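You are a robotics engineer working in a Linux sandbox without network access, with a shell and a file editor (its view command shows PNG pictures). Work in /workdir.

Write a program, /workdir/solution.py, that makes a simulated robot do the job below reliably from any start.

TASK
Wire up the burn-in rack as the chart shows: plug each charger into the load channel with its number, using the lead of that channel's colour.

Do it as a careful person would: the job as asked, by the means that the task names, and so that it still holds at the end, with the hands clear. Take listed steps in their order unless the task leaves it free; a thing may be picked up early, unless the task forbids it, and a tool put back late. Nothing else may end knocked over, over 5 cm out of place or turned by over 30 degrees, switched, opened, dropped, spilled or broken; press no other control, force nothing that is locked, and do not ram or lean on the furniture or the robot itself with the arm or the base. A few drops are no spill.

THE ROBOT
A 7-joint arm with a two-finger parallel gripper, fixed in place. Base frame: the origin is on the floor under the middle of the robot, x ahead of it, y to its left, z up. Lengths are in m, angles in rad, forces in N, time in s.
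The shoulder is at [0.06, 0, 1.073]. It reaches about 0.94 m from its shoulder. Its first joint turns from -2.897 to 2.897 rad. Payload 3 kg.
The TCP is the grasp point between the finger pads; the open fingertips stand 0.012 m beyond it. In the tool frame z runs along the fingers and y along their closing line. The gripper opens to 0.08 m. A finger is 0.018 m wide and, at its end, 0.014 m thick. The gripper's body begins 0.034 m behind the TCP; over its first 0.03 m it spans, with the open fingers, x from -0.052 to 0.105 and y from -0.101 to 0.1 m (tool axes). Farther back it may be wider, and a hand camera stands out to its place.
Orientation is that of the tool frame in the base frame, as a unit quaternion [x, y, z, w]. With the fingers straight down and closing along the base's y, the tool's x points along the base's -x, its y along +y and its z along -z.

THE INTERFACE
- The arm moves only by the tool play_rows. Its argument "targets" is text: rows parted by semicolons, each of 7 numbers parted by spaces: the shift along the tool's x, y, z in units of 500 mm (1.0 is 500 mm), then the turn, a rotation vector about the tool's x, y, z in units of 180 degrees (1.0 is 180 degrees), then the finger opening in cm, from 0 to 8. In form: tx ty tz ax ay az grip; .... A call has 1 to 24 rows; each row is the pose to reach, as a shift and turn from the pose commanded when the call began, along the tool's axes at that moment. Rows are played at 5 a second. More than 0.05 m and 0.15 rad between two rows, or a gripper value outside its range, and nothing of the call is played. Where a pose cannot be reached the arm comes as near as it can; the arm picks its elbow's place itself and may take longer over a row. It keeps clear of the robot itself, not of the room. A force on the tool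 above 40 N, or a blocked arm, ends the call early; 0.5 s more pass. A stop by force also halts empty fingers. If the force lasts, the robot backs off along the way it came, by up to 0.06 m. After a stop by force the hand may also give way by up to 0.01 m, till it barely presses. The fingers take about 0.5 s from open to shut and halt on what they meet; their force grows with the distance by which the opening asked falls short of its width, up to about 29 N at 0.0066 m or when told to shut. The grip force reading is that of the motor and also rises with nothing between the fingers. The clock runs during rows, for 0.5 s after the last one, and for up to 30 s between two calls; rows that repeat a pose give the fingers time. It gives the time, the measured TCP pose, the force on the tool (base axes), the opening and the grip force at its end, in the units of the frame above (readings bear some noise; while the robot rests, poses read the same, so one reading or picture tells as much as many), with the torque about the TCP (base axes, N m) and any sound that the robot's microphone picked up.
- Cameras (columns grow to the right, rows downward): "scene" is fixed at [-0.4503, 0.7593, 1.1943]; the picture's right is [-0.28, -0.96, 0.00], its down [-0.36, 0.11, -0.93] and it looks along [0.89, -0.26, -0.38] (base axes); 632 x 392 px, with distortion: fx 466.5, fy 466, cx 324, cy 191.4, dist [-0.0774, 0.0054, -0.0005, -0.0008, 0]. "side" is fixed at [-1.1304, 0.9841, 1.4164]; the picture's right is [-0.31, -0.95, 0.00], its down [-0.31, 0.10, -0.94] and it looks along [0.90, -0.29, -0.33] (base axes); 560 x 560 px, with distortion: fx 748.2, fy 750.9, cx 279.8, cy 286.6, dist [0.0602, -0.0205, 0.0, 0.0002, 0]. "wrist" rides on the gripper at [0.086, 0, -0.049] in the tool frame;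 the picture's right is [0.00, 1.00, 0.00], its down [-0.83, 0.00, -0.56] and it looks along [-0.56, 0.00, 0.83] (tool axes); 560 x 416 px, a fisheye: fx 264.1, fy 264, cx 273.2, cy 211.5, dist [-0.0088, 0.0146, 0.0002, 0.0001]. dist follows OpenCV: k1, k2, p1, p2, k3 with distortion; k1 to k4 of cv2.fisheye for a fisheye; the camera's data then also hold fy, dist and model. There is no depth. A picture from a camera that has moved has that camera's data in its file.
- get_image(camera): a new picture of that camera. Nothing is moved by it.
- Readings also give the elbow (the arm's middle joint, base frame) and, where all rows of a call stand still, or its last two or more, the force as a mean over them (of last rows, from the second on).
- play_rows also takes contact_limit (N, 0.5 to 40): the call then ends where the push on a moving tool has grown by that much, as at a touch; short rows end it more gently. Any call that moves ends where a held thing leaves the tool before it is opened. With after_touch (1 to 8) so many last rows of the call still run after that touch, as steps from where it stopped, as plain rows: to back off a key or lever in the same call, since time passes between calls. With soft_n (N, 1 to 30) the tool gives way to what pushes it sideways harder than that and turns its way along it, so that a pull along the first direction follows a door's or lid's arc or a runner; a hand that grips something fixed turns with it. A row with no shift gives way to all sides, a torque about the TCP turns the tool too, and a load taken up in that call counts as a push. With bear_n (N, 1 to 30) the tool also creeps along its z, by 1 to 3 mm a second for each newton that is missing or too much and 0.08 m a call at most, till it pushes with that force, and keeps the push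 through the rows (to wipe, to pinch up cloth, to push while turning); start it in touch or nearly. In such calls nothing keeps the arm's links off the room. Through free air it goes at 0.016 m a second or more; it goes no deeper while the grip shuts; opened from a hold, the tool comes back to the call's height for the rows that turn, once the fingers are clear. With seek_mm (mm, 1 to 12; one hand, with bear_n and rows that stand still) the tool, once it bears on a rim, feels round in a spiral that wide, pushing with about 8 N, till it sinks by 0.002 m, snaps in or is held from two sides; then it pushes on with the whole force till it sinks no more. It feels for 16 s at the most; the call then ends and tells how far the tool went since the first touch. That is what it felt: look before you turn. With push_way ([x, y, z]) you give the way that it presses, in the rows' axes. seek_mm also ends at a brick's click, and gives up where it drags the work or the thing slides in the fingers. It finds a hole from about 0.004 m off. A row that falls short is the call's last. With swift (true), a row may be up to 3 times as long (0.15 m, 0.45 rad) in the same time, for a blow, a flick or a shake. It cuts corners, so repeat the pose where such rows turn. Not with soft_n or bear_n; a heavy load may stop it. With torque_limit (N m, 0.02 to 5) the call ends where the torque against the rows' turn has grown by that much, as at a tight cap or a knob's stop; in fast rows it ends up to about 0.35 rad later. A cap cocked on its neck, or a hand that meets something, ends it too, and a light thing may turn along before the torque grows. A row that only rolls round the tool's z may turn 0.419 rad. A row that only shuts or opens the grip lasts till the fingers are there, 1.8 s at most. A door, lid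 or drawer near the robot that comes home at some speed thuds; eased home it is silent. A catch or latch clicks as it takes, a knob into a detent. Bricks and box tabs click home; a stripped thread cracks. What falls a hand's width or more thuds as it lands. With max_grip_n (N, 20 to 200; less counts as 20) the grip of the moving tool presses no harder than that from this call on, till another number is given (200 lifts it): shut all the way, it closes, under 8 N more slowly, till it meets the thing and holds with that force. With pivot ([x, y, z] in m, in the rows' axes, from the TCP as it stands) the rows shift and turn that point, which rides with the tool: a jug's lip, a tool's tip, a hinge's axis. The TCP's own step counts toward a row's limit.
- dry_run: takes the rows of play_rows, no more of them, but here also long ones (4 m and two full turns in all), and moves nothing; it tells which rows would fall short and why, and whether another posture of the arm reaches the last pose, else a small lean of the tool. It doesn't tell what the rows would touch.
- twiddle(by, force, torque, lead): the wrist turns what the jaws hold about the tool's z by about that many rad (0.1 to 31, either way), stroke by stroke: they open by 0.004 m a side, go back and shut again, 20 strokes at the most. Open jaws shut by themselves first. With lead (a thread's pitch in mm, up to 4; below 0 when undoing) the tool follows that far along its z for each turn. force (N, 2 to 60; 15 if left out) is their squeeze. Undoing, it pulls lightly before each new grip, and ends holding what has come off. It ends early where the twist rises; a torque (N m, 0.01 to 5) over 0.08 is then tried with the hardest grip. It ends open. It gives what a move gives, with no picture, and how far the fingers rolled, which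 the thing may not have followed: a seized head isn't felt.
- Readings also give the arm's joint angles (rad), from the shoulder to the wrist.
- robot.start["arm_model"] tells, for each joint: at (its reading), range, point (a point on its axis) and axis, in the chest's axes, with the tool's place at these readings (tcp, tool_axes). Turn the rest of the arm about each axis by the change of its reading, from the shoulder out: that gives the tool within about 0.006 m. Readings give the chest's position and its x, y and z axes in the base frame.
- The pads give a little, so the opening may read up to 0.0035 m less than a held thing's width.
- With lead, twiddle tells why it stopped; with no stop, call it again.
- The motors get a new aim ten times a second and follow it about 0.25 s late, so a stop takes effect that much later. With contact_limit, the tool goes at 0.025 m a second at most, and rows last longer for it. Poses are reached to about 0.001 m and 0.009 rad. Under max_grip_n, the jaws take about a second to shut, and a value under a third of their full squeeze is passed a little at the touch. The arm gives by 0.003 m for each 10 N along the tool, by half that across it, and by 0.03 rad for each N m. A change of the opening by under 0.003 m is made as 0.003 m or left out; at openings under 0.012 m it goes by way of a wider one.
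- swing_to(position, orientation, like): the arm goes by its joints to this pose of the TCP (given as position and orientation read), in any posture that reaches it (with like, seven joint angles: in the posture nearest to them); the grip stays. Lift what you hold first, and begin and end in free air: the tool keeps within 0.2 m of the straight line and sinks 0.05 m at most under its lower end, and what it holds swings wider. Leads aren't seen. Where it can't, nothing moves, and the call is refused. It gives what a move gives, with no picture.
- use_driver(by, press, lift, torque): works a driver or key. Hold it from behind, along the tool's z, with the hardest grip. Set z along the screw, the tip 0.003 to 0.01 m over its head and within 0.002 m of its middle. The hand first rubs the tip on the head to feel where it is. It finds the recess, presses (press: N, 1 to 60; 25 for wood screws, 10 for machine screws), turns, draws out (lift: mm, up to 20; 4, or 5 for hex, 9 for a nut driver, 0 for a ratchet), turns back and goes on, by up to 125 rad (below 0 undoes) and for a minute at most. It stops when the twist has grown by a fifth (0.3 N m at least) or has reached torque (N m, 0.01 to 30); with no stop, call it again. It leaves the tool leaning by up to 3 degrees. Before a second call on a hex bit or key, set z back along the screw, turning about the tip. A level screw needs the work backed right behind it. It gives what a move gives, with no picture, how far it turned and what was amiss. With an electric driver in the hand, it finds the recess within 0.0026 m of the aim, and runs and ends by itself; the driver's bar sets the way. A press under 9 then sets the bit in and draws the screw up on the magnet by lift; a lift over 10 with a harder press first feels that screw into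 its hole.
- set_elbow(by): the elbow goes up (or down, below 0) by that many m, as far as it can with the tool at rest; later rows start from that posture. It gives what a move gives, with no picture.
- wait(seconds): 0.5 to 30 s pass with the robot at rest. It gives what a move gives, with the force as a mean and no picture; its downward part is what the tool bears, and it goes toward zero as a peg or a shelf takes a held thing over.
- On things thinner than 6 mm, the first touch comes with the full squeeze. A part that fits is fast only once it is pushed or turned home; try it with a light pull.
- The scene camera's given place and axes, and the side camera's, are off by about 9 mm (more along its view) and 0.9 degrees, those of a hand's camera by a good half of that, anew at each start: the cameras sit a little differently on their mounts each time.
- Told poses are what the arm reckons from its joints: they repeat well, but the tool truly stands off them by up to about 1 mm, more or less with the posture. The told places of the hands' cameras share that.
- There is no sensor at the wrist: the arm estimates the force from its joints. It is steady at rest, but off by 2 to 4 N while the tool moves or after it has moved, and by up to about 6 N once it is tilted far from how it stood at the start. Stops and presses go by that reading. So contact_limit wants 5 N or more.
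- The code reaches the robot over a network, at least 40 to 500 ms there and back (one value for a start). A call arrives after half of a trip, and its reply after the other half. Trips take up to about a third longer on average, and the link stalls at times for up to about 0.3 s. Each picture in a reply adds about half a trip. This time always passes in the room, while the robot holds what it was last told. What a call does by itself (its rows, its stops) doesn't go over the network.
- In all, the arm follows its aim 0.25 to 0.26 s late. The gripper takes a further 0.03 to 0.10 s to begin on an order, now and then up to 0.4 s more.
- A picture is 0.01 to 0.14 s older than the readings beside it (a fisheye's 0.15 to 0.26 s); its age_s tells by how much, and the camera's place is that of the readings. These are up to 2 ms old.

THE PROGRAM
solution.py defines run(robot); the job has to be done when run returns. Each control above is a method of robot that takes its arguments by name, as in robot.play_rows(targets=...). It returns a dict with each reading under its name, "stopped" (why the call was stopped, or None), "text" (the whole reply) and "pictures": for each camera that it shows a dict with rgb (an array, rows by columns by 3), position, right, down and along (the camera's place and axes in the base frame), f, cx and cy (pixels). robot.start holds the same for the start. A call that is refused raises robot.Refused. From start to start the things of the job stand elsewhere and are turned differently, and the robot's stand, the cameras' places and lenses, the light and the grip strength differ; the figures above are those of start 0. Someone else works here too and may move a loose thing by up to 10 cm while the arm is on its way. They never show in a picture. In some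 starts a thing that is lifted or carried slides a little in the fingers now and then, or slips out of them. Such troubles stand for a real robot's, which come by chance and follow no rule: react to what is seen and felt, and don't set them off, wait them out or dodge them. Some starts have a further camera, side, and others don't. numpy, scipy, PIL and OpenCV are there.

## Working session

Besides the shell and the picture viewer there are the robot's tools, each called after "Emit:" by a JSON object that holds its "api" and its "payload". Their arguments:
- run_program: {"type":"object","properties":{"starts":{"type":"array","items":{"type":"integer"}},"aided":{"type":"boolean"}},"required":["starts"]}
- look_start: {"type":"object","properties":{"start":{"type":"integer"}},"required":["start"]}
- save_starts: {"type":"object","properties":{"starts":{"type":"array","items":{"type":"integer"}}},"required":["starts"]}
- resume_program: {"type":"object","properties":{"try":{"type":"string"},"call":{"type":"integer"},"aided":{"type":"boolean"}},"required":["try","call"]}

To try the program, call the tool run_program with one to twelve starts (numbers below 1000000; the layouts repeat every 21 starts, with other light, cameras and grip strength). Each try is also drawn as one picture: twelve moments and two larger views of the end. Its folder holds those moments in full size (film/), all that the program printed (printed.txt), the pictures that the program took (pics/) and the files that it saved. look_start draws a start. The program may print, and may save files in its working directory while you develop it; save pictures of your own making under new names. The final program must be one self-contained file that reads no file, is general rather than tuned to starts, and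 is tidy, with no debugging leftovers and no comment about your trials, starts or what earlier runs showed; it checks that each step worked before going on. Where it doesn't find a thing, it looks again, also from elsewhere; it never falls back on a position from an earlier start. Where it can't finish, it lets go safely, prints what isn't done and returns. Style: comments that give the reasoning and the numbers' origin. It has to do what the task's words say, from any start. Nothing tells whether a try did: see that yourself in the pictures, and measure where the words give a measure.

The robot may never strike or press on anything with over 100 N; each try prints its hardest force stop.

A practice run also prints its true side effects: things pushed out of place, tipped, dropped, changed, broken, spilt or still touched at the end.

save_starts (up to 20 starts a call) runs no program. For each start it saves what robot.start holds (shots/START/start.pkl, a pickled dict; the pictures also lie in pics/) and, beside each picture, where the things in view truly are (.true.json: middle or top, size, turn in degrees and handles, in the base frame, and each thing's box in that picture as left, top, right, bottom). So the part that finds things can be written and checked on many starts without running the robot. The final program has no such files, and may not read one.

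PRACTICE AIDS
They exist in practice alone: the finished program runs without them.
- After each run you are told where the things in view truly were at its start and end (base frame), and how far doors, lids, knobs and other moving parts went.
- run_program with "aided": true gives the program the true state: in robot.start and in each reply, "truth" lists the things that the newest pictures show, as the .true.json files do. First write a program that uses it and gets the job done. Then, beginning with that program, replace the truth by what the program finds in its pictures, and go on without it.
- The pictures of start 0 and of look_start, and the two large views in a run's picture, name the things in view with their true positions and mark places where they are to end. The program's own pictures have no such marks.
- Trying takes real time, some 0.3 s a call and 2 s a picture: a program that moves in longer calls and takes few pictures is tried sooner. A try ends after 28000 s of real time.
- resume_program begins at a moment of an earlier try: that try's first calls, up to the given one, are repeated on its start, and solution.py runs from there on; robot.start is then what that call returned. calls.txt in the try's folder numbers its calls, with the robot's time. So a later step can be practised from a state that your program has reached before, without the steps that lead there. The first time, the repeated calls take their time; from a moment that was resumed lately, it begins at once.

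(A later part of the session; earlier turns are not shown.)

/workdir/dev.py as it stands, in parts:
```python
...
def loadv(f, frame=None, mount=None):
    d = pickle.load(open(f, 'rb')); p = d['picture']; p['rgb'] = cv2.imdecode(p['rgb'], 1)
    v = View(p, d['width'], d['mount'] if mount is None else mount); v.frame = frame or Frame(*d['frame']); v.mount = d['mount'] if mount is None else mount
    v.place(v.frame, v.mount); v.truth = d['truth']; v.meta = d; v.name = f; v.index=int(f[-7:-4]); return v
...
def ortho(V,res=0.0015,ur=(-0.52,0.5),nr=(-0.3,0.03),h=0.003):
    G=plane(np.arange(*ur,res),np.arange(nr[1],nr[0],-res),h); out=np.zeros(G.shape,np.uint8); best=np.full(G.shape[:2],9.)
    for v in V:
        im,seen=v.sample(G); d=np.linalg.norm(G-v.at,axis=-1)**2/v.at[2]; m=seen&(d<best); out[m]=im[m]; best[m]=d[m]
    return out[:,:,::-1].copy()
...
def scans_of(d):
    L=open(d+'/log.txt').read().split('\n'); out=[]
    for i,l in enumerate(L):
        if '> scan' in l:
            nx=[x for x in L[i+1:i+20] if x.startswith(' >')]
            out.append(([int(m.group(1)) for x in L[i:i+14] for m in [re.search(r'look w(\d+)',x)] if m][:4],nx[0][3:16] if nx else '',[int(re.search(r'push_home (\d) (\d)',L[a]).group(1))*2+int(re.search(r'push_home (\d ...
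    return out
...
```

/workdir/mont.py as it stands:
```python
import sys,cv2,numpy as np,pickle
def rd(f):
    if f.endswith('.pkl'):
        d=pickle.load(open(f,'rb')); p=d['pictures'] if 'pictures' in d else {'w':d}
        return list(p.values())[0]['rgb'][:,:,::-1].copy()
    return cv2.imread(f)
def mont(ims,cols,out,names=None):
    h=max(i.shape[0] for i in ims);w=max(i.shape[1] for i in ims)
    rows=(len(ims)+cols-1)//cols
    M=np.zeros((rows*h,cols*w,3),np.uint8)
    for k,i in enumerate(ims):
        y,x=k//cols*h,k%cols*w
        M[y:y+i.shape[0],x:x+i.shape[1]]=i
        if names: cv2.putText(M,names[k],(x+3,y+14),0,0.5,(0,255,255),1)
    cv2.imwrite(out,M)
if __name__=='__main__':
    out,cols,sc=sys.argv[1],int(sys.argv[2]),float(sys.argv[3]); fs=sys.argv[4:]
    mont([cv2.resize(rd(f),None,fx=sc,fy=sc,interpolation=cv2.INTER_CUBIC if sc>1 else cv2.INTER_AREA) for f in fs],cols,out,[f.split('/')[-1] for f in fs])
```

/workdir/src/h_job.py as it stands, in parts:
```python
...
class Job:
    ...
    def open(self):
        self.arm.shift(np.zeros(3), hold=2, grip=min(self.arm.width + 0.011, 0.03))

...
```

```bash
cd /workdir && cat src/h_job.py
```

```text
# ---------------------------------------------------------------- the job

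# At TRAVEL_H the fingertips pass over the wired cords; at HANG_H a whole lead hangs clear of the table.
TRAVEL_H, HOVER_H, HANG_H = 0.14, 0.085, 0.36
# What the opening may read on a flat plug, a barrel plug (flat-on to edge-on) and a cord; the pads give 0.9 mm.
HELD_WIDTH, CORD_WIDTH = ((0.0145, 0.0160), (0.0090, 0.0155)), (0.0014, 0.0040)
# Eight leads take 8 to 12 steps; the rest is for second tries.
MOST_STEPS = 40


def in_loop(at, channel):
    """Whether a plug there would be hemmed in by this channel's cord, which ends as a loop 0.045 to
    either side of its socket and 0.085 out from the bank; the rest is room for the fingers."""
    return -0.075 < at[0] - CHANNEL_U[channel] < 0.06 and at[1] > -0.105


def nearest(sheets, at):
    return min(sheets, key=lambda sheet: abs(sheet.eye[0] - at[0]))


class Job:
    def __init__(self, arm, rack):
        self.arm, self.rack = arm, rack
        self.seated = np.zeros((8, 2), bool)
        self.setbacks = np.zeros(8, int)
        self.reasons = {}
        self.sheets = []
        # The held plug: its middle in the tool frame, and the hand's tilt that makes it level.
        self.offset, self.level_tilt = np.zeros(3), 0.0

    # -------- places

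    def mouth(self, channel, kind):
        """The middle of the port or socket, and the heading into it."""
        face, height = (self.rack.chargers, PORT_H) if kind == FLAT else (self.rack.bank, SOCKET_H)
        return face.out((CHANNEL_U[channel], 0, height)), face.yaw - np.pi / 2

    def port_stretch(self, channel, kind, tilt):
        mouth, heading = self.mouth(channel, kind)
        return self.arm.stretch(mouth - level(heading) * HOME + UP * 0.01, heading, tilt)

    def hand_fits(self, grip):
        """Whether the hand keeps 4 mm off the rack and the seated barrel plugs. All of these stand on
        the table, so the way straight down is then clear as well."""
        points = grip.at + hand_outline(grip.opening) @ tool_axes(grip.heading, grip.tilt).T
        barrels = [((u - 0.006, -0.045, 0), (u + 0.006, 0, 0.037)) for u in CHANNEL_U[self.seated[:, BARREL]]]
        boxes = np.array([*FIXTURES, UPRIGHT, *barrels])[:, :, None]
        return np.maximum(boxes[:, 0] - points, points - boxes[:, 1]).max(-1).min() > 0.004

    def best_grip(self, grips, to_insert=None):
        """The cheapest grip that the arm can take, and can also bring to the port of the plug to_insert."""
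        arm, options = self.arm, []
        for grip in grips:
            tilt = grip.tilt - (to_insert.pitch if to_insert else 0)
            grip.heading = arm.unwound(grip.at, grip.heading)
            low, high = arm.heading_range(grip.at, WRIST_MARGIN)
            stretch = max(arm.stretch(*grip.station()),
                          self.port_stretch(to_insert.channel, to_insert.kind, tilt) if to_insert else 0)
            if low < grip.heading < high and stretch < FULL_STRETCH:
                # A little tilt keeps the palm off the rack; much of it leaves less of the pads on a plug.
                grip.cost += 2 * abs(tilt - 0.1) + 40 * max(stretch - EASY_STRETCH, 0)
                options.append(grip)
        return next((grip for grip in sorted(options, key=lambda grip: grip.cost) if self.hand_fits(grip)), None)

    def crowding(self, channel, patches, lifted=True):
        """How crowded these patches of the table were at the last scan. The lead's own cord doesn't
        count, nor do its plugs if it is lifted whole."""
        maps = {sheet: sheet.clutter() for sheet in self.sheets}
        costs = []
        for patch in patches:
            sheet = nearest(self.sheets, patch.reshape(-1, 3).mean(0))
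            below, own = sheet.lookup(maps[sheet], patch, 0), sheet.lookup(sheet.owners, patch, BARE) == channel
            costs.append(30 * ((below == LUMP) & ~(own & lifted)).mean() + 8 * ((below == CORD) & ~own).mean())
        return np.array(costs)

    def free_spot(self, plug):
        """A place near the plug where it can lie, pointing at the rack, with room for the fingers."""
        spots = plane(plug.at[0] + np.arange(-0.12, 0.121, 0.01), np.arange(-0.17, -0.055, 0.01), 0.005).reshape(-1, 3)
        spots = spots[(np.linalg.norm(spots - plug.at, axis=1) > 0.04) & (abs(spots[:, 0]) < 0.42)]
        room = plane(np.arange(-0.028, 0.028, 0.001), np.arange(-0.024, 0.024, 0.001), 0)
        costs = [10 * np.linalg.norm(spot - plug.at) + 5 * any(in_loop(spot + 0.02 * AHEAD, k) for k in range(8))
                 + 100 * max(self.arm.stretch(spot + UP * 0.01, 0.0, 0.3) - EASY_STRETCH, 0) for spot in spots]
        return spots[(costs + self.crowding(plug.channel, (spot + room for spot in spots), lifted=False)).argmin()]

    def free_lane(self, channel):
        """The middle of the clearest lane for a lead, between the wired loops and the table's edge."""
        middles = plane(np.arange(-0.18, 0.181, 0.02), (-0.13, -0.16), 0).reshape(-1, 3)
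        room = plane(np.arange(-0.05, 0.05, 0.002), np.arange(-0.03, 0.03, 0.002), 0)
        costs = sum(self.crowding(channel, (middle + (u, 0, 0) + room for middle in middles)) for u in (-0.12, 0, 0.12))
        return middles[(costs + abs(middles[:, 0])).argmin()]

    def free_landing(self, channel):
        """Where a hanging lead's barrel plug is best set down. It falls over away from the bank, its
        heading 3.45 give or take 0.2, and 4 more for each metre that it lands to the right of its
        channel; the wrist has to be able to follow. After a setback another side is preferred."""
        arm, shifts = self.arm, np.arange(-0.1, 0.061, 0.01)
        spots = plane(CHANNEL_U[channel] + shifts, -0.177, 0)
        room = plane(np.arange(-0.03, 0.042, 0.001), np.arange(-0.035, 0.035, 0.001), 0)
        costs = 6 * abs(shifts + 0.02 - 0.05 * np.sin(2 * self.setbacks[channel]))
        for i, spot in enumerate(spots):
            heading = arm.unwound(spot, 3.45 + 4 * shifts[i])
            costs[i] += 3 * abs(heading - np.clip(heading, *arm.heading_range(spot, 0.5)))
        return spots[(costs + self.crowding(channel, (spot + room for spot in spots))).argmin()]

    # -------- looking

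    def travel(self, at, heading=0.0, tilt=0.0):
        """Go up, across and down, so as not to sweep through cords."""
        arm = self.arm
        height = max(TRAVEL_H, min(arm.at[2], at[2]))
        stations = [(arm.at * (1, 1, 0) + UP * height, arm.heading, arm.tilt)] if arm.at[2] < height - 0.01 else []
        stations += [(at * (1, 1, 0) + UP * height, heading, tilt)] if at[2] < height else []
        if not arm.move(*stations, (at, heading, tilt), hold=2):
            raise Trouble("the hand was stopped on its way")

    def sheet_from(self, station, middle, reach):
        self.travel(*station)
        return Sheet(self.arm.look(), middle, reach)

    def loose(self, channel):
        return tuple(kind for kind in (FLAT, BARREL) if not self.seated[channel, kind])

    def scan(self):
        """Look over the whole table. Gives the loose plugs, each from the view most nearly above it."""
        places = np.array([-0.33, -0.11, 0.11, 0.33]) * (1 if self.arm.at[0] < 0 else -1)
        # After a setback the places differ, so that a misleading view isn't repeated.
        places = places + 0.03 * np.sin(2 * self.setbacks.sum())
        self.arm.grip, self.sheets, found = 0.03, [], {}
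        for u in places:
            sheet = self.sheet_from(self.arm.within_reach((u, -0.12, 0.17), 0.0, 0.0), np.array([u, 0]), (0.18, 0.3))
            self.sheets.append(sheet)
            for channel in np.flatnonzero(~self.seated.all(1)):
                for kind, plug in sheet.plugs(channel, self.loose(channel)).items():
                    found.setdefault((channel, kind), []).append((plug.misfit + abs(plug.at[0] - sheet.eye[0]), plug))
        return {key: min(seen, key=lambda entry: entry[0])[1] for key, seen in found.items()}

    def look_for(self, channel, kind, near):
        """A view from beside the place; with the one from above it also shows the plug's height."""
        for side in (1, -1):
            u = near[0] - side * np.copysign(0.07, near[0]) * (-1) ** self.setbacks[channel]
            station = self.arm.within_reach((u, min(near[1] + 0.06, -0.06), 0.15), 0.0, 0.0)
            sheet = self.sheet_from(station, near, 0.15)
            plug = sheet.plugs(channel, self.loose(channel)).get(kind)
            if plug:
                return sheet, plug
        raise Trouble("its %s plug isn't in sight" % KINDS[kind])

    def look_down(self, grip):
        self.arm.grip = 0.03
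        return self.sheet_from(grip.station(HOVER_H - grip.at[2]), grip.at, 0.13)

    def inspect(self):
        """Look along the rack, two channels at a time, and see to each plug that doesn't show in its place."""
        self.arm.grip = 0.08
        for pair in np.arange(8).reshape(4, 2):
            self.travel(*self.arm.within_reach((CHANNEL_U[pair].mean(), 0.07, 0.16), 0.0, 0.0))
            self.arm.look()
        for pair in np.arange(8).reshape(4, 2)[::-1]:
            self.travel(*self.arm.within_reach((CHANNEL_U[pair].mean() - 0.11, 0.02, 0.15), np.pi / 2, 0.0))
            self.arm.look()
        self.arm.sounds.clear()

    # -------- handling

    def carry(self, *stations, **options):
        if not self.arm.move(*stations, **options) or self.arm.width < CORD_WIDTH[0]:
            raise Trouble("the hand was stopped, or lost what it held")

    def settle(self, *stations):
        """The last station is played twice, which brings the error from 1 mm to 0.3 mm."""
        self.carry(*stations, step=0.02, hold=2)
        self.carry(stations[-1], hold=2)

    def lower(self, station):
        """Go down to a station, the last 14 mm (more than a plug is high) gently. Gives the miss."""
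        arm, (at, heading, tilt) = self.arm, station
        self.carry((at + UP * 0.014, heading, tilt), step=0.03, hold=1)
        free = arm.force[2]
        arm.move(station, step=0.002, hold=1, contact_limit=12)
        miss = np.linalg.norm(arm.at - at)
        if arm.force[2] - free > 5:  # the arm gives 0.3 mm per newton along the tool
            arm.shift(UP * (arm.force[2] - free - 2) * 0.0003)
        return miss

    def shut(self, widths):
        if not self.arm.shift(np.zeros(3), hold=2, grip=0.0) or not widths[0] < self.arm.width < widths[1]:
            raise Trouble("the fingers shut to %.4f m" % self.arm.width)

    def shut_on(self, grip, widths):
        self.arm.grip = grip.opening
        # The estimate of the force can jump in free air, so a stop is given a second try.
        if all(self.lower(grip.station()) > 0.0035 for _ in range(2)):
            raise Trouble("the fingers didn't get down")
        self.shut(widths)

    def note_hold(self, at, pitch=0.0):
        self.offset, self.level_tilt = (at - self.arm.at) @ self.arm.axes * (1, 0, 1), self.arm.tilt - pitch

    def open(self):
        self.arm.shift(np.zeros(3), hold=2, grip=min(self.arm.width + 0.011, 0.03))

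    def release(self):
        self.open()
        self.arm.shift(UP * 0.06, rows=3)

    def take(self, channel, kind, near, to_insert=True):
        """Grip a loose plug. A flat one that can't be gripped as it lies is drawn to a better place first."""
        for _ in range(4):
            beside, plug = self.look_for(channel, kind, near)
            grip = self.best_grip(plug_grips(beside, plug), to_insert and plug)
            if grip:
                above = self.look_down(grip)
                now = above.plugs(channel, self.loose(channel)).get(kind)
                if not now or np.linalg.norm(now.at - plug.at) > 0.008:
                    near = (now or plug).at
                    continue
                plug = fit_plug([beside, above], now)
                grip = self.best_grip(plug_grips(above, plug), to_insert and plug)
            if grip:
                self.shut_on(grip, HELD_WIDTH[kind])
                self.note_hold(plug.at, plug.pitch)
                return plug
            if kind == BARREL:
                break
            near = self.drag(beside, plug)
        raise Trouble("its %s plug can't be gripped" % KINDS[kind])

    def pinch(self, sheet, channel, points_on, near):
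        """Pinch a cord at the best of the points that points_on finds on a sheet. Gives the grip."""
        grip = self.best_grip(cord_grips(sheet, channel, points_on(sheet), near))
        if grip:
            sheet = self.look_down(grip)
            grip = self.best_grip(cord_grips(sheet, channel, points_on(sheet), grip.at))
        if not grip:
            raise Trouble("there is no room to grip its cord")
        self.shut_on(grip, CORD_WIDTH)
        self.note_hold(self.arm.at * (1, 1, 0) + UP * CORD_THICK)
        return grip

    def drag(self, sheet, plug):
        """Draw a plug to a free spot by the cord behind it. Gives that spot."""
        grip = self.pinch(sheet, plug.channel, lambda seen: seen.trace(plug, 0.11)[4::2], plug.at)
        spot = self.free_spot(plug)
        goal = spot - AHEAD * np.linalg.norm((plug.at - grip.at)[:2])
        goal[1], goal[2] = max(goal[1], -0.21), grip.at[2]
        self.carry(grip.station(0.015), (goal + UP * 0.015, 0.0, grip.tilt), step=0.012)
        self.lower((goal + UP * CORD_THICK, 0.0, grip.tilt))
        self.release()
        return spot

    def put_down(self, spot, heading):
        """Lay the held plug level on the table, or on a cord that may be there."""
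        arm, tilt = self.arm, self.level_tilt
        at = spot * (1, 1, 0) + UP * 0.008 - tool_axes(heading, tilt) @ self.offset
        height = UP * max(arm.at[2], 0.04)
        self.carry((arm.at * (1, 1, 0) + height, arm.heading, arm.tilt), (at * (1, 1, 0) + height, heading, tilt),
                   step=0.015)
        self.lower((at, heading, tilt))
        self.release()

    def hang(self, over, heading):
        """Lift the held lead till it hangs free, and bring it over a point of the table."""
        arm, tilt = self.arm, self.level_tilt
        self.carry((arm.at + UP * 0.03, arm.heading, arm.tilt),
                   arm.within_reach((arm.at[0], -0.13, HANG_H), 0.0, tilt), step=0.025)
        self.carry(arm.within_reach((over[0], over[1], HANG_H), heading, tilt), step=0.025, hold=3)

    def lay_out(self, channel, by_flat):
        """Lay the held lead along a free lane, its flat plug to the left: the wrist can always turn so."""
        middle, heading = self.free_lane(channel), np.pi / 2 if by_flat else -np.pi / 2
        self.hang(middle - 0.08 * level(heading), heading)
        at, heading, tilt = self.arm.within_reach(middle + 0.12 * level(heading) + UP * 0.04, heading, self.level_tilt)
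        self.carry((at, heading, tilt), step=0.015)
        self.put_down(at, heading)

    # -------- plugging

    def seat_grip(self, channel, kind):
        """The grip on a plug that sits in its port: 5 mm behind its middle, in case it isn't quite home."""
        mouth, heading = self.mouth(channel, kind)
        tilt = next((tilt for tilt in TILTS[1:] if self.port_stretch(channel, kind, tilt) < EASY_STRETCH), TILTS[-1])
        return Grip(mouth - level(heading) * (HOME + 0.005), heading, tilt, WIDTH[kind] + 0.014, mouth[2] - 0.004, 0)

    def push_home(self, channel, kind):
        """Bring the held plug before its port and push it in. True if it snapped home, and is let go."""
        arm, (mouth, heading) = self.arm, self.mouth(channel, kind)
        way, tilt = level(heading), self.level_tilt
        poised = (mouth - way * POISED - tool_axes(heading, tilt) @ self.offset, heading, tilt)
        self.settle((poised[0] - way * 0.012, heading, tilt), poised)
        push = Push(arm, mouth, heading)
        push.straight(POISED - HOME)
        if not push.home and (push.seek(4) or push.seek(8)):
            push.rock()
            if not push.home:  # it has slid back so far that the fingers meet the face: grip it anew
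                push.ease()
                self.open()
                self.settle(self.seat_grip(channel, kind).station())
                self.shut(HELD_WIDTH[kind])
                self.note_hold(mouth - way * HOME)
                push.straight(METAL / 2)
                push.rock()
        push.ease()
        self.seated[channel, kind] = push.home
        if push.home:
            self.release()
        else:
            self.draw_out()
        return self.seated[channel, kind]

    def draw_out(self):
        """Draw the held plug straight back from its port, and up over the neighbours' cords."""
        arm = self.arm
        self.carry((arm.at - level(arm.heading) * 0.025, arm.heading, arm.tilt), step=0.003)
        self.carry((arm.at - AHEAD * 0.02 + UP * 0.03, 0.0, arm.tilt), step=0.015)

    def unplug(self, channel, kind):
        grip, (mouth, heading) = self.seat_grip(channel, kind), self.mouth(channel, kind)
        self.arm.grip = grip.opening
        self.travel(*grip.station(0.045))
        self.seated[channel, kind] = False
        self.shut_on(grip, HELD_WIDTH[kind])
        self.note_hold(mouth - level(heading) * HOME)
        self.draw_out()

    def plug_flat(self, channel):
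        """The lead, held by its flat plug, is set down along its channel: the barrel plug lands near the
        table's edge, pointing away from the bank, with the cord over the bank behind it."""
        (u, face, _), tilt = self.mouth(channel, FLAT)[0], self.level_tilt
        landing = self.free_landing(channel)
        self.hang(landing + AHEAD * 0.037, 0.0)
        self.carry((landing + (0, 0.057, 0.26), 0.0, tilt), ((u, face - 0.065, 0.13), 0.0, tilt), step=0.02)
        if not self.push_home(channel, FLAT):
            self.lay_out(channel, by_flat=True)
            raise Trouble("its flat plug didn't go in")
        self.plug_barrel(channel, landing)

    def plug_barrel(self, channel, near):
        """The plug is turned round well above the table, so that the cord falls into a loop."""
        arm, plug = self.arm, self.take(channel, BARREL, near)
        u, tilt, heading = CHANNEL_U[channel], self.level_tilt, arm.heading
        self.carry((arm.at + UP * 0.02, heading, arm.tilt), ((u, -0.12, 0.11), heading, tilt), step=0.025)
        self.carry(((u, -0.06, 0.11), 0.0, tilt), hold=2)
        self.rack.follow([arm.look()])
        if not self.push_home(channel, BARREL):
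            self.carry(((u, -0.06, 0.11), 0.0, tilt), step=0.015)
            self.put_down(plug.at + AHEAD * 0.02, heading)
            raise Trouble("its barrel plug didn't go in")

    # -------- the steps, and their order

    def wire(self, channel, near):
        self.take(channel, FLAT, near)
        self.plug_flat(channel)

    def move_aside(self, channel, near):
        self.put_down(self.free_spot(self.take(channel, FLAT, near, to_insert=False)), 0.0)

    def rehang(self, channel):
        """For a barrel plug that can't be had where it lies: start the lead again from its flat plug."""
        self.setbacks[channel] += 1
        self.unplug(channel, FLAT)
        self.plug_flat(channel)

    def lay_anew(self, channel, barrel):
        """For a flat plug that can't be had where it lies: lift the lead by another part and lay it out."""
        self.setbacks[channel] += 1
        if self.seated[channel, BARREL]:
            self.unplug(channel, BARREL)
        elif barrel and self.best_grip(plug_grips(nearest(self.sheets, barrel.at), barrel)):
            self.take(channel, BARREL, barrel.at, to_insert=False)
        else:
            sheet = max(self.sheets, key=lambda seen: len(seen.cord_points(channel)))
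            self.pinch(sheet, channel, lambda seen: seen.cord_points(channel), sheet.eye + AHEAD * 0.06)
        self.lay_out(channel, by_flat=False)

    def awkwardness(self, plug, plugs):
        """What speaks against taking this flat plug now: cords across its lead, or no room to grip it."""
        sheet, crossed = nearest(self.sheets, plug.at), set()
        for end in (plugs.get((plug.channel, kind)) for kind in (FLAT, BARREL)):
            trail = sheet.trace(end, 0.135) if end else []
            owners = [int(sheet.lookup(sheet.owners, at, BARE)) for at, _ in trail]
            crossed |= {owner for owner in owners if owner < BARE and owner != plug.channel}
        grip = self.best_grip(plug_grips(sheet, plug), plug)
        return 4 * len(crossed) + (grip.cost if grip else 6)

    def next_step(self):
        """The next step, its channel and what else it needs. A lead that is begun or was dropped lies
        across the others' way and comes first, unless it keeps failing; each third try starts it anew."""
        plugs = self.scan()
        left = np.flatnonzero(~self.seated.all(1))
        left = left[self.setbacks[left] // 4 == min(self.setbacks[left] // 4)]
        flats = {}
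        for channel in left:
            anew, flat, barrel = self.setbacks[channel] % 3 == 2, *(plugs.get((channel, k)) for k in (FLAT, BARREL))
            if self.seated[channel, FLAT]:
                return (self.plug_barrel, channel, barrel.at) if barrel and not anew else (self.rehang, channel)
            if flat and not anew and not self.seated[channel, BARREL]:
                flats[channel] = flat
            elif self.setbacks[channel]:
                return self.lay_anew, channel, barrel
        if not flats:
            return self.lay_anew, left[0], plugs.get((left[0], BARREL))
        costs = {channel: self.awkwardness(plug, plugs) for channel, plug in flats.items()}
        in_way = {k: [other for other in flats if other != k and in_loop(flats[other].at, k)] for k in flats}
        channel = min(flats, key=lambda k: costs[k] + sum(5 + costs[other] for other in in_way[k]))
        if in_way[channel]:
            channel = min(in_way[channel], key=costs.get)
            return self.move_aside, channel, flats[channel].at
        return self.wire, channel, flats[channel].at

    def let_go(self):
        """Open the hand after a step has failed; what it holds in the air is set down first."""
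        arm = self.arm
        if arm.grip == 0 and arm.width > CORD_WIDTH[0] and arm.at[2] > 0.06:
            with contextlib.suppress(Trouble, arm.robot.Refused):
                self.put_down(np.array([np.clip(arm.at[0], -0.3, 0.3), -0.12, 0]), arm.heading)
        self.release()

    def work(self):
        for _ in range(MOST_STEPS):
            channel = None
            try:
                self.arm.unwind()
                if self.seated.all() or "pop" in self.arm.sounds:
                    self.inspect()
                if self.seated.all():
                    break
                step, channel, *details = self.next_step()
                step(channel, *details)
            except (Trouble, self.arm.robot.Refused) as trouble:
                if channel is not None:
                    self.setbacks[channel] += 1
                    self.reasons[channel] = trouble
                self.let_go()
        self.arm.move((self.arm.at + UP * 0.05, self.arm.heading, self.arm.tilt), (OVERVIEW, 0.0, 0.0))


def run(robot):
    arm = Arm(robot)
    try:
        job = Job(arm, survey(arm))
    except (Trouble, robot.Refused) as trouble:
        print("Nothing is wired: %s." % trouble)
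        return
    job.work()
    for channel in np.flatnonzero(~job.seated.all(1)):
        print("Channel %d (%s) isn't wired: %s." % (channel + 1, COLOURS[channel],
                                                  job.reasons.get(channel, "no tries were left")))
```

```bash
cd /workdir && cat src/z_dev.py dev.py mkres.py fin2.py t28.py; ls; ls runs | tail -30
```

```text
import pickle, builtins, time
LOG = open('log.txt', 'w')
def fmt(x):
    if isinstance(x, np.ndarray): return np.round(x, 4).tolist()
    if isinstance(x, (float, np.floating)): return round(float(x), 4)
    if isinstance(x, np.integer): return int(x)
    if isinstance(x, Plug): return 'P(%s %s %s h%.2f p%.2f r%.2f m%.2f)' % (COLOURS[x.channel], KINDS[x.kind], fmt(x.at), x.heading, x.pitch, x.roll, x.misfit)
    if isinstance(x, Grip): return 'G(%s h%.2f t%.2f o%.4f f%.4f c%.2f)' % (fmt(x.at), x.heading, x.tilt, x.opening, x.floor, x.cost)
    if isinstance(x, Sheet): return 'S'
    if isinstance(x, (tuple, list)): return [fmt(y) for y in x]
    if isinstance(x, dict): return {str(fmt(k)): fmt(v) for k, v in x.items()}
    if hasattr(x, '__next__') or callable(x): return '-'
    return x
RACK = [None]; DEPTH = [0]; ARM = [None]; COUNT = [0]; TRUTH = [None]; CALLS = [0]
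def log(*a):
    builtins.print('  ' * DEPTH[0], *[fmt(x) for x in a], file=LOG, flush=True)
def look(self):
    r = self.listen(self.robot.get_image(camera="wrist")); CALLS[0] += 1
    view = View(r["pictures"]["wrist"], self.width, self.mount).place(self.frame, self.mount)
    self.precise = view.tool_pose(); ARM[0] = self
    pic = dict(view.picture); pic['rgb'] = None
    pic['rgb'] = cv2.imencode('.png', view.rgb)[1]
    pickle.dump(dict(picture=pic, width=self.width, frame=(*self.frame.origin, self.frame.yaw), chargers=tuple(RACK[0].values[10:14]) if RACK[0] else (0,0.1,0,np.pi/2), mount=self.mount, truth=r.get('truth'), at=self.at, time=self.reading['time']), open('w%03d.pkl' % COUNT[0], 'wb'))
    view.index = COUNT[0]; TRUTH[0] = r.get('truth'); log('look w%03d' % COUNT[0], self.at, 't', self.reading['time'])
    COUNT[0] += 1
    return view
Arm.look = look
SKIP = ('time','position','orientation','wrist_force','mean force','ft_torque','grip_width','finger_force','joint angles','elbow','chest position','chest axes',"joints allow a turn about the tool's z of")
_play = Arm.play
def play(self, poses, **o):
    r = _play(self, poses, **o); CALLS[0] += 1
    ex = [l[:170] for l in self.reading['text'].split('\n') if l.split(':')[0] not in SKIP]
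    log('#%d' % CALLS[0], 't%.0f' % self.reading['time'], len(poses), 'at', (self.at * 1000).round(1), 'miss %.1f' % (1000 * np.linalg.norm(self.at - poses[-1][0])), 'h%.2f t%.2f q7 %.2f' % (self.heading, self.tilt, self.reading['joint angles'][6]), 'F', self.force.round(1), 'w', self.width, {k: v for k, v in o.items() if k != 'push_way'} or '', 'Q', np.round(self.reading['joint angles'][:6], 2), *ex)
    return r
Arm.play = play
EVENTS = []
_note = Arm.note
def note(self, r):
    import inspect as I
    _note(self, r)
    if I.stack()[1].function == 'unwind': CALLS[0] += 1; EVENTS.append('swing'); log('SWING', self.at, np.round(r['joint angles'], 2), r['stopped'], r['text'][-200:].replace('\n', ' | '))
Arm.note = note
_pinit = Push.__init__
def pinit(self, arm, mouth, heading):
    if getattr(arm, 'truthful', None) is None: arm.truthful = 'truth' in arm.robot.start
    if arm.truthful:
        arm.shift(np.zeros(3)); arm.look(); log('POISED', COUNT[0] - 1, JOB[0].offset, JOB[0].level_tilt)
    _pinit(self, arm, mouth, heading)
Push.__init__ = pinit
_fe = Rack.fit_edges
def fe(self, views, spread):
    r = _fe(self, views, spread); log('edges', r[0], len(r[1]), 'bank', self.values[14:] - (0, 0, 0, np.pi / 2)); return r
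Rack.fit_edges = fe
JOB = [None]; _jinit = Job.__init__
def jinit(self, *a): JOB[0] = self; _jinit(self, *a)
Job.__init__ = jinit
def traced(cls, name, result=True):
    f = getattr(cls, name)
    def g(self, *a, **k):
        log('>', name, *[x for x in a if not isinstance(x, dict)], k or ''); DEPTH[0] += 1
        try: r = f(self, *a, **k)
        except Trouble as t:
            DEPTH[0] -= 1
            if not hasattr(t, 'told'): t.told = 1; log('! TROUBLE', name, t); EVENTS.append('[#%d %s: %s]' % (CALLS[0], name, t))
            raise
        if name in 'drag move_aside rehang lay_anew'.split(): EVENTS.append(name)
        DEPTH[0] -= 1
        if r is not None and result: log('<', name, r)
        if name == 'take' and TRUTH[0]:
            for t in TRUTH[0]:
                if t['name'] == '%s %s plug' % (COLOURS[r.channel], KINDS[r.kind]):
                    log('  TRUE err', ((r.at - self.arm.frame.into(t['centre'])) @ r.axes.T * 1000).round(1), 'pitch', r.pitch, np.radians(90 - t['tilt']), 'offset', self.offset)
        return r
    setattr(cls, name, g)
for n in 'free_landing free_spot free_lane scan look_for shut_on take pinch drag put_down push_home plug_flat plug_barrel move_aside let_go inspect rehang lay_anew lay_out unplug wire'.split():
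    if hasattr(Job, n): traced(Job, n)
_survey = survey
def survey(arm):
    RACK[0] = _survey(arm); log('rack', RACK[0].values); return RACK[0]
_run = run
def run(robot):
    t = time.time()
    try: _run(robot)
    finally: builtins.print('sim %.0f real %.0f cpu %.0f' % (ARM[0].reading['time'], time.time() - t, time.process_time()), *EVENTS)
import numpy as np, cv2, pickle, glob, os, sys, time
os.chdir('/workdir')
for f in sorted(glob.glob('src/[a-w]_*.py')): exec(compile(open(f).read(), f, 'exec'))
from mont import mont
def loadv(f, frame=None, mount=None):
    d = pickle.load(open(f, 'rb')); p = d['picture']; p['rgb'] = cv2.imdecode(p['rgb'], 1)
    v = View(p, d['width'], d['mount'] if mount is None else mount); v.frame = frame or Frame(*d['frame']); v.mount = d['mount'] if mount is None else mount
    v.place(v.frame, v.mount); v.truth = d['truth']; v.meta = d; v.name = f; v.index=int(f[-7:-4]); return v
def log(*a): print(*[np.round(x, 4).tolist() if isinstance(x, np.ndarray) else round(float(x), 4) if isinstance(x, (float, np.floating)) else x for x in a])

def rundir(s): return sorted(glob.glob(f'runs/01[234]_start{s}'))[-1]
def views(s): return [loadv(f) for f in sorted(glob.glob(rundir(s)+'/w*.pkl'))[-9:]]
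def ortho(V,res=0.0015,ur=(-0.52,0.5),nr=(-0.3,0.03),h=0.003):
    G=plane(np.arange(*ur,res),np.arange(nr[1],nr[0],-res),h); out=np.zeros(G.shape,np.uint8); best=np.full(G.shape[:2],9.)
    for v in V:
        im,seen=v.sample(G); d=np.linalg.norm(G-v.at,axis=-1)**2/v.at[2]; m=seen&(d<best); out[m]=im[m]; best[m]=d[m]
    return out[:,:,::-1].copy()
import json
PAL=np.uint8([(40,40,220),(0,220,240),(60,180,40),(230,90,30),(0,130,255),(255,255,255),(200,40,150),(0,0,0),(150,150,150),(90,70,70)])
def draw(sh,plugs=(),sc=1):
    im=PAL[sh.owners]
    for p in plugs:
        q=sh.cells(p.at+np.array([[-1,-1],[1,-1],[1.6,0],[1,1],[-1,1]])*(BODY_HALF,WIDTH[p.kind]/2)@p.axes[:2])
        cv2.polylines(im,[np.rint(q).astype(np.int32)],True,(255,255,0) if p.kind==0 else (255,0,255),1)
        cv2.putText(im,'',(0,0),0,.3,(0,0,0))
    return im[::-1].copy()
def truths(s,fr):
    tr=json.load(open(glob.glob(f'shots/{s}/pics/*scene*.true.json')[0]))['things']; out={}
    for t in tr:
        w=t['name'].split()
        if w[-1]=='plug':
            h=np.radians(t['yaw']+90)-fr.yaw; out[COLOURS.index(w[0]),KINDS.index(w[1])]=(fr.into(t['centre']),h)
    return out
import re
def scans_of(d):
    L=open(d+'/log.txt').read().split('\n'); out=[]
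    for i,l in enumerate(L):
        if '> scan' in l:
            nx=[x for x in L[i+1:i+20] if x.startswith(' >')]
            out.append(([int(m.group(1)) for x in L[i:i+14] for m in [re.search(r'look w(\d+)',x)] if m][:4],nx[0][3:16] if nx else '',[int(re.search(r'push_home (\d) (\d)',L[a]).group(1))*2+int(re.search(r'push_home (\d) (\d)',L[a]).group(2)) for a in range(i) if '> push_home' in L[a] and next((x for x in L[a+1:] if 'push_home' in x),'').strip()=='< push_home True']))
    return out
class FakeRobot:
    Refused=KeyError
    def __init__(s,k): s.start=pickle.load(open(f'shots/{k%21}/start.pkl','rb'))
def job_at(d,k):
    w,nx,done=scans_of(d)[k]; V=[loadv(f'{d}/w{i:03d}.pkl') for i in w]; m=V[0].meta
    arm=Arm(FakeRobot(int(d.split('start')[1]))); arm.frame=V[0].frame; arm.mount=m['mount']
    rack=Rack(arm.frame); rack.adopt(np.array([*m['mount'],*m['frame'],*m['chargers'][:4],0,0,0,np.pi/2])); job=Job(arm,rack)
    job.seated.reshape(-1)[done]=True
    it=iter(V)
    def sheet_from(station,middle,reach):
        v=next(it); return Sheet(v,np.array([v.meta['at'][0],0]),reach)
    job.sheet_from=sheet_from; job.V=V; job.did=nx
    return job
# mkres.py rundir body.py : builds solution.py that restores the survey of that run and then runs body
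import sys,pickle,glob,subprocess,numpy as np,re
d=pickle.load(open(sorted(glob.glob(sys.argv[1]+'/w*.pkl'))[-1],'rb'))
s=int(sys.argv[1].split('start')[1])
st=pickle.load(open(f'shots/{s%21}/start.pkl','rb'))
ch=d.get('chargers',(0,0.1,0,np.pi/2))
open('/tmp/x_res.py','w').write(f'''
def run(robot):
    robot.start.setdefault('arm_model', {dict(range=st['arm_model']['range'],point=st['arm_model']['point'])!r})
    robot.start.setdefault('chest position', {st['chest position']!r})
    arm = Arm(robot); ARM[0] = arm
    rack = Rack(Frame(*{[float(x) for x in d['frame']]})); rack.adopt(np.array({[float(x) for x in (*d['mount'],*d['frame'],*ch,0,0,0,np.pi/2)]}))
    arm.frame, arm.mount = rack.frame, rack.mount
    job = Job(arm, rack); RACK[0] = rack
    arm.grip = 0.0 if arm.reading['finger_force'] > 10 else arm.width
'''+''.join('    '+l for l in open(sys.argv[2])))
subprocess.run(['./build.sh','/tmp/x_res.py'])
# fin2.py dirs... : the closing close-ups of both viewpoints, rectified
exec(open('dev.py').read())
ims=[]
for d in sys.argv[1:]:
    A=[loadv(f) for f in sorted(glob.glob(d+'/w*.pkl'))[-8:]]; ch=Frame(*A[0].meta['chargers']); rows=[]
    for V in (A[:4],A[4:][::-1]):
      for r in (0,1):
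        row=[]
        for k in range(8):
            v=V[k//2]
            G=plane(np.arange(-0.026,0.026,0.0005)+CHANNEL_U[k],np.arange(0.012,-0.05,-0.0005),0)
            g=(ch.out(G+UP*(PORT_H+0.0045)),G+UP*(SOCKET_H+0.0055))[r]
            im,seen=v.sample(g); im=im[:,:,::-1].copy(); im[~seen]//=3
            for n in (-0.002,-0.030): y=int((0.012-n)/0.0005); im[y,:20]=im[y,-20:]=(255,0,255)
            row.append(im)
        rows.append(np.hstack(row))
    im=np.vstack(rows); cv2.putText(im,d[-8:],(2,12),0,.45,(0,255,255),1); ims.append(im)
mont(ims,2,'v/a.png')
exec(open('dev.py').read())
A=[]
for d in sorted(glob.glob(sys.argv[1])):
    L=open(d+'/log.txt').read().split('\n'); I=[i for i,l in enumerate(L) if '> inspect' in l]
    if not I: continue
    for i0 in I[-1:]:
        w=[int(m.group(1)) for x in L[i0:] for m in [re.search(r'look w(\d+)',x)] if m][:4]
        V=[loadv(f'{d}/w{k:03d}.pkl') for k in w]; m=V[0].meta
        r=Rack(V[0].frame); r.adopt(np.array([*m['mount'],*m['frame'],*m['chargers'][:4],0,0,0,np.pi/2])); r.follow(V)
        T={t['name']:t for v in V for t in v.truth or []}
        for kind,(face,h) in enumerate(((r.chargers,PORT_H),(r.bank,SOCKET_H))):
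            row=[]
            for c in range(8):
                mouth=face.out((CHANNEL_U[c],0,h)); o=standing_out(V[c//2],mouth,face.yaw-np.pi/2,kind)
                t=T.get('%s %s plug'%(COLOURS[c],KINDS[kind])); tr=-face.into(r.frame.into(t['centre']))[1]-HOME if t else np.nan
                row.append('%4.1f(%4.1f)'%(o*1000,tr*1000) if t else '%4.1f'%(o*1000)); A.append((kind,c,o*1000,tr*1000))
            print(d[-2:],kind,*row)
A=np.array(A)
for k in (0,1):
    B=A[(A[:,0]==k)&np.isfinite(A[:,2])]; print(k,np.nanmean(B[:,2:],0),np.nanstd(B[:,2:],0),np.nanstd(B[:,2]-B[:,3]))
__pycache__
ba0.py
ba1.py
banks.pkl
build.sh
crop.py
dev.py
fin.py
fin2.py
full.py
g0.pkl
g1.pkl
geo.py
hand.py
lib0.py
mkres.py
mont.py
pics
poised.pkl
runs
see.py
shots
solution.py
src
src_022
start0
t1.py
t10.py
t11.py
t12.py
t13.py
t14.py
t15.py
t16.py
t17.py
t18.py
t19.py
t2.py
t20.py
t21.py
t22.py
t23.py
t24.py
t25.py
t26.py
t27.py
t28.py
t3.py
t4.py
t5.py
t6.py
t7.py
t8.py
t9.py
t_mont.py
v
why.py
016_start5
017_start0
018_start14
019_start2
020_start14
021_start0
022_start21
022_start22
022_start23
022_start24
022_start25
022_start26
022_start27
022_start28
022_start29
022_start30
022_start31
022_start32
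023_start1
023_start10
023_start12
023_start13
023_start14
023_start15
023_start16
023_start17
023_start18
023_start19
023_start2
023_start20
```

```bash
cd /workdir && cat why.py see.py crop.py full.py; for s in 14 16 17 10 20; do echo == $s; cat runs/023_start$s/printed.txt | cut -c1-900; done
```

```text
# why.py 'run glob' 'pattern' [max]: the last picture before each trouble that matches, rectified and classified
exec(open('dev.py').read())
import re
ims=[]
for d in sorted(glob.glob(sys.argv[1])):
    L=open(d+'/log.txt').read().split('\n'); w=None; at=None; name=''
    for i,l in enumerate(L):
        m=re.search(r'look w(\d+)',l)
        if m: w=int(m.group(1))
        m=re.search(r"< look_for \['S', 'P\((\w+) (\w+) (\[.*?\]) (.*?)\)",l)
        if m: at=np.array(eval(m.group(3))); name=m.group(1)+' '+m.group(2)+' '+m.group(4)
        if re.search(sys.argv[2],l) and at is not None:
            v=loadv(f'{d}/w{w:03d}.pkl'); G=plane(at[0]+np.arange(-0.11,0.11,0.0007),at[1]+np.arange(0.09,-0.09,-0.0007),0.005)
            im=v.sample(G)[0][:,:,::-1].copy()
            cv2.putText(im,'%s w%d L%d %.3f %.3f'%(d[-2:],w,i+1,at[0],at[1]),(2,12),0,.42,(0,255,255),1); cv2.putText(im,name,(2,26),0,.42,(0,255,255),1); cv2.circle(im,(157,128),2,(255,0,255),-1)
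            ims.append(im)
print(len(ims)); mont(ims[:int(sys.argv[3]) if len(sys.argv)>3 else 20],4,'v/a.png')
# see.py run:idx ... : picture, and its sheet with the plugs found
exec(open('dev.py').read())
ims=[]
for a in sys.argv[2:]:
    s,w=a.split(':'); v=loadv(f'runs/{sys.argv[1]}_start{s}/w{int(w):03d}.pkl')
    sh=Sheet(v,v.at*(1,1,0)+(v.meta['at']-v.at)*(1,1,0),0.13); ps=[p for c in range(8) for p in sh.plugs(c).values()]
    im=cv2.resize(v.rgb[::-1,::-1,::-1],None,fx=0.7,fy=0.7); d=draw(sh,ps); o=np.zeros((im.shape[0],262,3),np.uint8); o[:d.shape[0],:d.shape[1]]=d[:im.shape[0],:262]
    im=np.hstack([im,o]); cv2.putText(im,a,(2,12),0,.45,(0,255,255),1); ims.append(im)
    print(a,[(COLOURS[p.channel],p.kind,round(p.misfit,2)) for p in ps])
mont(ims,2,'v/a.png')
exec(open('dev.py').read())
# crop.py dir idx:u:n ...
ims=[]
for a in sys.argv[1:]:
    if a.startswith('runs'): d=a; continue
    i,u,n=a.split(':'); v=loadv(f'{d}/w{int(i):03d}.pkl'); c=np.array([float(u),float(n),0.005])
    G=c+plane(np.arange(-45,45,.25),np.arange(45,-45,-.25),0)*.001
    im=v.sample(G)[0][:,:,::-1].copy(); cv2.putText(im,d[-8:]+' '+i,(3,15),0,.5,(0,255,255),1); ims.append(im)
mont(ims,min(5,len(ims)),'v/a.png')
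exec(open('dev.py').read())
ims=[]
for a in sys.argv[1:]:
    if a.startswith('runs'): d=a; continue
    v=loadv(f'{d}/w{int(a):03d}.pkl'); im=cv2.resize(v.rgb[::-1,::-1,::-1],None,fx=1.5,fy=1.5,interpolation=cv2.INTER_CUBIC)
    cv2.putText(im,d[-8:]+' '+a,(3,15),0,.5,(0,255,255),1); ims.append(im)
mont(ims,min(2,len(ims)),'v/a.png')
== 14
Channel 1 (red) isn't wired: the fingers shut to 0.0085 m.
sim 1822 real 2067 cpu 150 [#244 take: its barrel plug can't be gripped] swing [#262 take: its barrel plug can't be gripped] rehang [#437 shut_on: the fingers shut to 0.0101 m] [#454 shut_on: the fingers shut to 0.0101 m] [#471 shut_on: the fingers shut to 0.0085 m] [#497 take: its flat plug can't be gripped] [#523 take: its barrel plug can't be gripped] [#540 shut_on: the fingers shut to 0.0101 m] [#566 take: its barrel plug can't be gripped] [#592 take: its flat plug can't be gripped] [#618 take: its barrel plug can't be gripped] [#635 shut_on: the fingers shut to 0.0101 m] [#661 take: its barrel plug can't be gripped] [#687 take: its flat plug can't be gripped] [#713 take: its barrel plug can't be gripped] [#734 shut_on: the fingers shut to 0.0101 m] [#760 take: its barrel plug can't be gripped] [#786 take: its flat plug can't be gripped] [#812 take: its barrel plug can't be gripped] 
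== 16
Channel 5 (orange) isn't wired: the fingers shut to 0.0101 m.
sim 2020 real 2068 cpu 149 move_aside [#292 shut_on: the fingers shut to 0.0101 m] [#318 take: its flat plug can't be gripped] swing [#346 take: its barrel plug can't be gripped] [#460 shut_on: the fingers shut to 0.0101 m] [#477 shut_on: the fingers shut to 0.0085 m] [#503 take: its flat plug can't be gripped] [#529 take: its barrel plug can't be gripped] [#546 shut_on: the fingers shut to 0.0101 m] [#563 shut_on: the fingers shut to 0.0085 m] [#589 take: its flat plug can't be gripped] [#615 take: its barrel plug can't be gripped] swing [#634 shut_on: the fingers shut to 0.0101 m] [#651 shut_on: the fingers shut to 0.0083 m] [#677 take: its flat plug can't be gripped] [#703 take: its barrel plug can't be gripped] [#724 shut_on: the fingers shut to 0.0101 m] [#741 shut_on: the fingers shut to 0.0083 m] [#767 take: its flat plug can't be gripped] [#793 take: its barrel plug can't be grip
== 17
Channel 6 (white) isn't wired: there is no room to grip its cord.
Channel 7 (purple) isn't wired: the fingers shut to 0.0084 m.
sim 1617 real 1760 cpu 86 move_aside swing [#339 pinch: there is no room to grip its cord] [#351 pinch: there is no room to grip its cord] lay_anew [#390 shut_on: the fingers shut to 0.0171 m] [#402 pinch: there is no room to grip its cord] [#414 pinch: there is no room to grip its cord] [#428 look_for: its barrel plug isn't in sight] [#440 pinch: there is no room to grip its cord] [#454 look_for: its barrel plug isn't in sight] [#466 pinch: there is no room to grip its cord] [#478 pinch: there is no room to grip its cord] [#492 look_for: its barrel plug isn't in sight] [#504 pinch: there is no room to grip its cord] [#518 look_for: its barrel plug isn't in sight] [#537 shut_on: the fingers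 shut to 0.0171 m] swing [#551 pinch: there is no room to grip its cord] [#563 pinch: there is no room to grip its cord] [#582 shut_on: the fingers shut to 0.0168 m] [#594 pinch: there is no room to gr
== 10
sim 1188 real 1663 cpu 85 move_aside move_aside move_aside move_aside move_aside [#394 take: its barrel plug can't be gripped] [#406 take: its barrel plug can't be gripped] [#456 take: its barrel plug can't be gripped] swing lay_anew [#613 take: its barrel plug can't be gripped] rehang
== 20
sim 955 real 1383 cpu 61 [#70 take: its barrel plug can't be gripped] move_aside drag
```

```bash
cd /workdir && cat > t29.py <<'E'
exec(open('dev.py').read())
ims=[]
for a in sys.argv[1:]:
    d,k=a.split(':'); d='runs/'+d; S=scans_of(d); w=S[int(k)][0]; V=[loadv(f'{d}/w{i:03d}.pkl') for i in w]
    im=ortho(V,res=0.001,ur=(-0.5,0.5),nr=(-0.28,0.03)); cv2.putText(im,a+' of %d '%len(S)+S[int(k)][1],(3,15),0,.5,(0,255,255),1); ims.append(im)
mont(ims,1,'v/a.png')
E
python3 t29.py 023_start14:-1 023_start16:-1 023_start17:-1 023_start17:6
```

```text
(no output)
```

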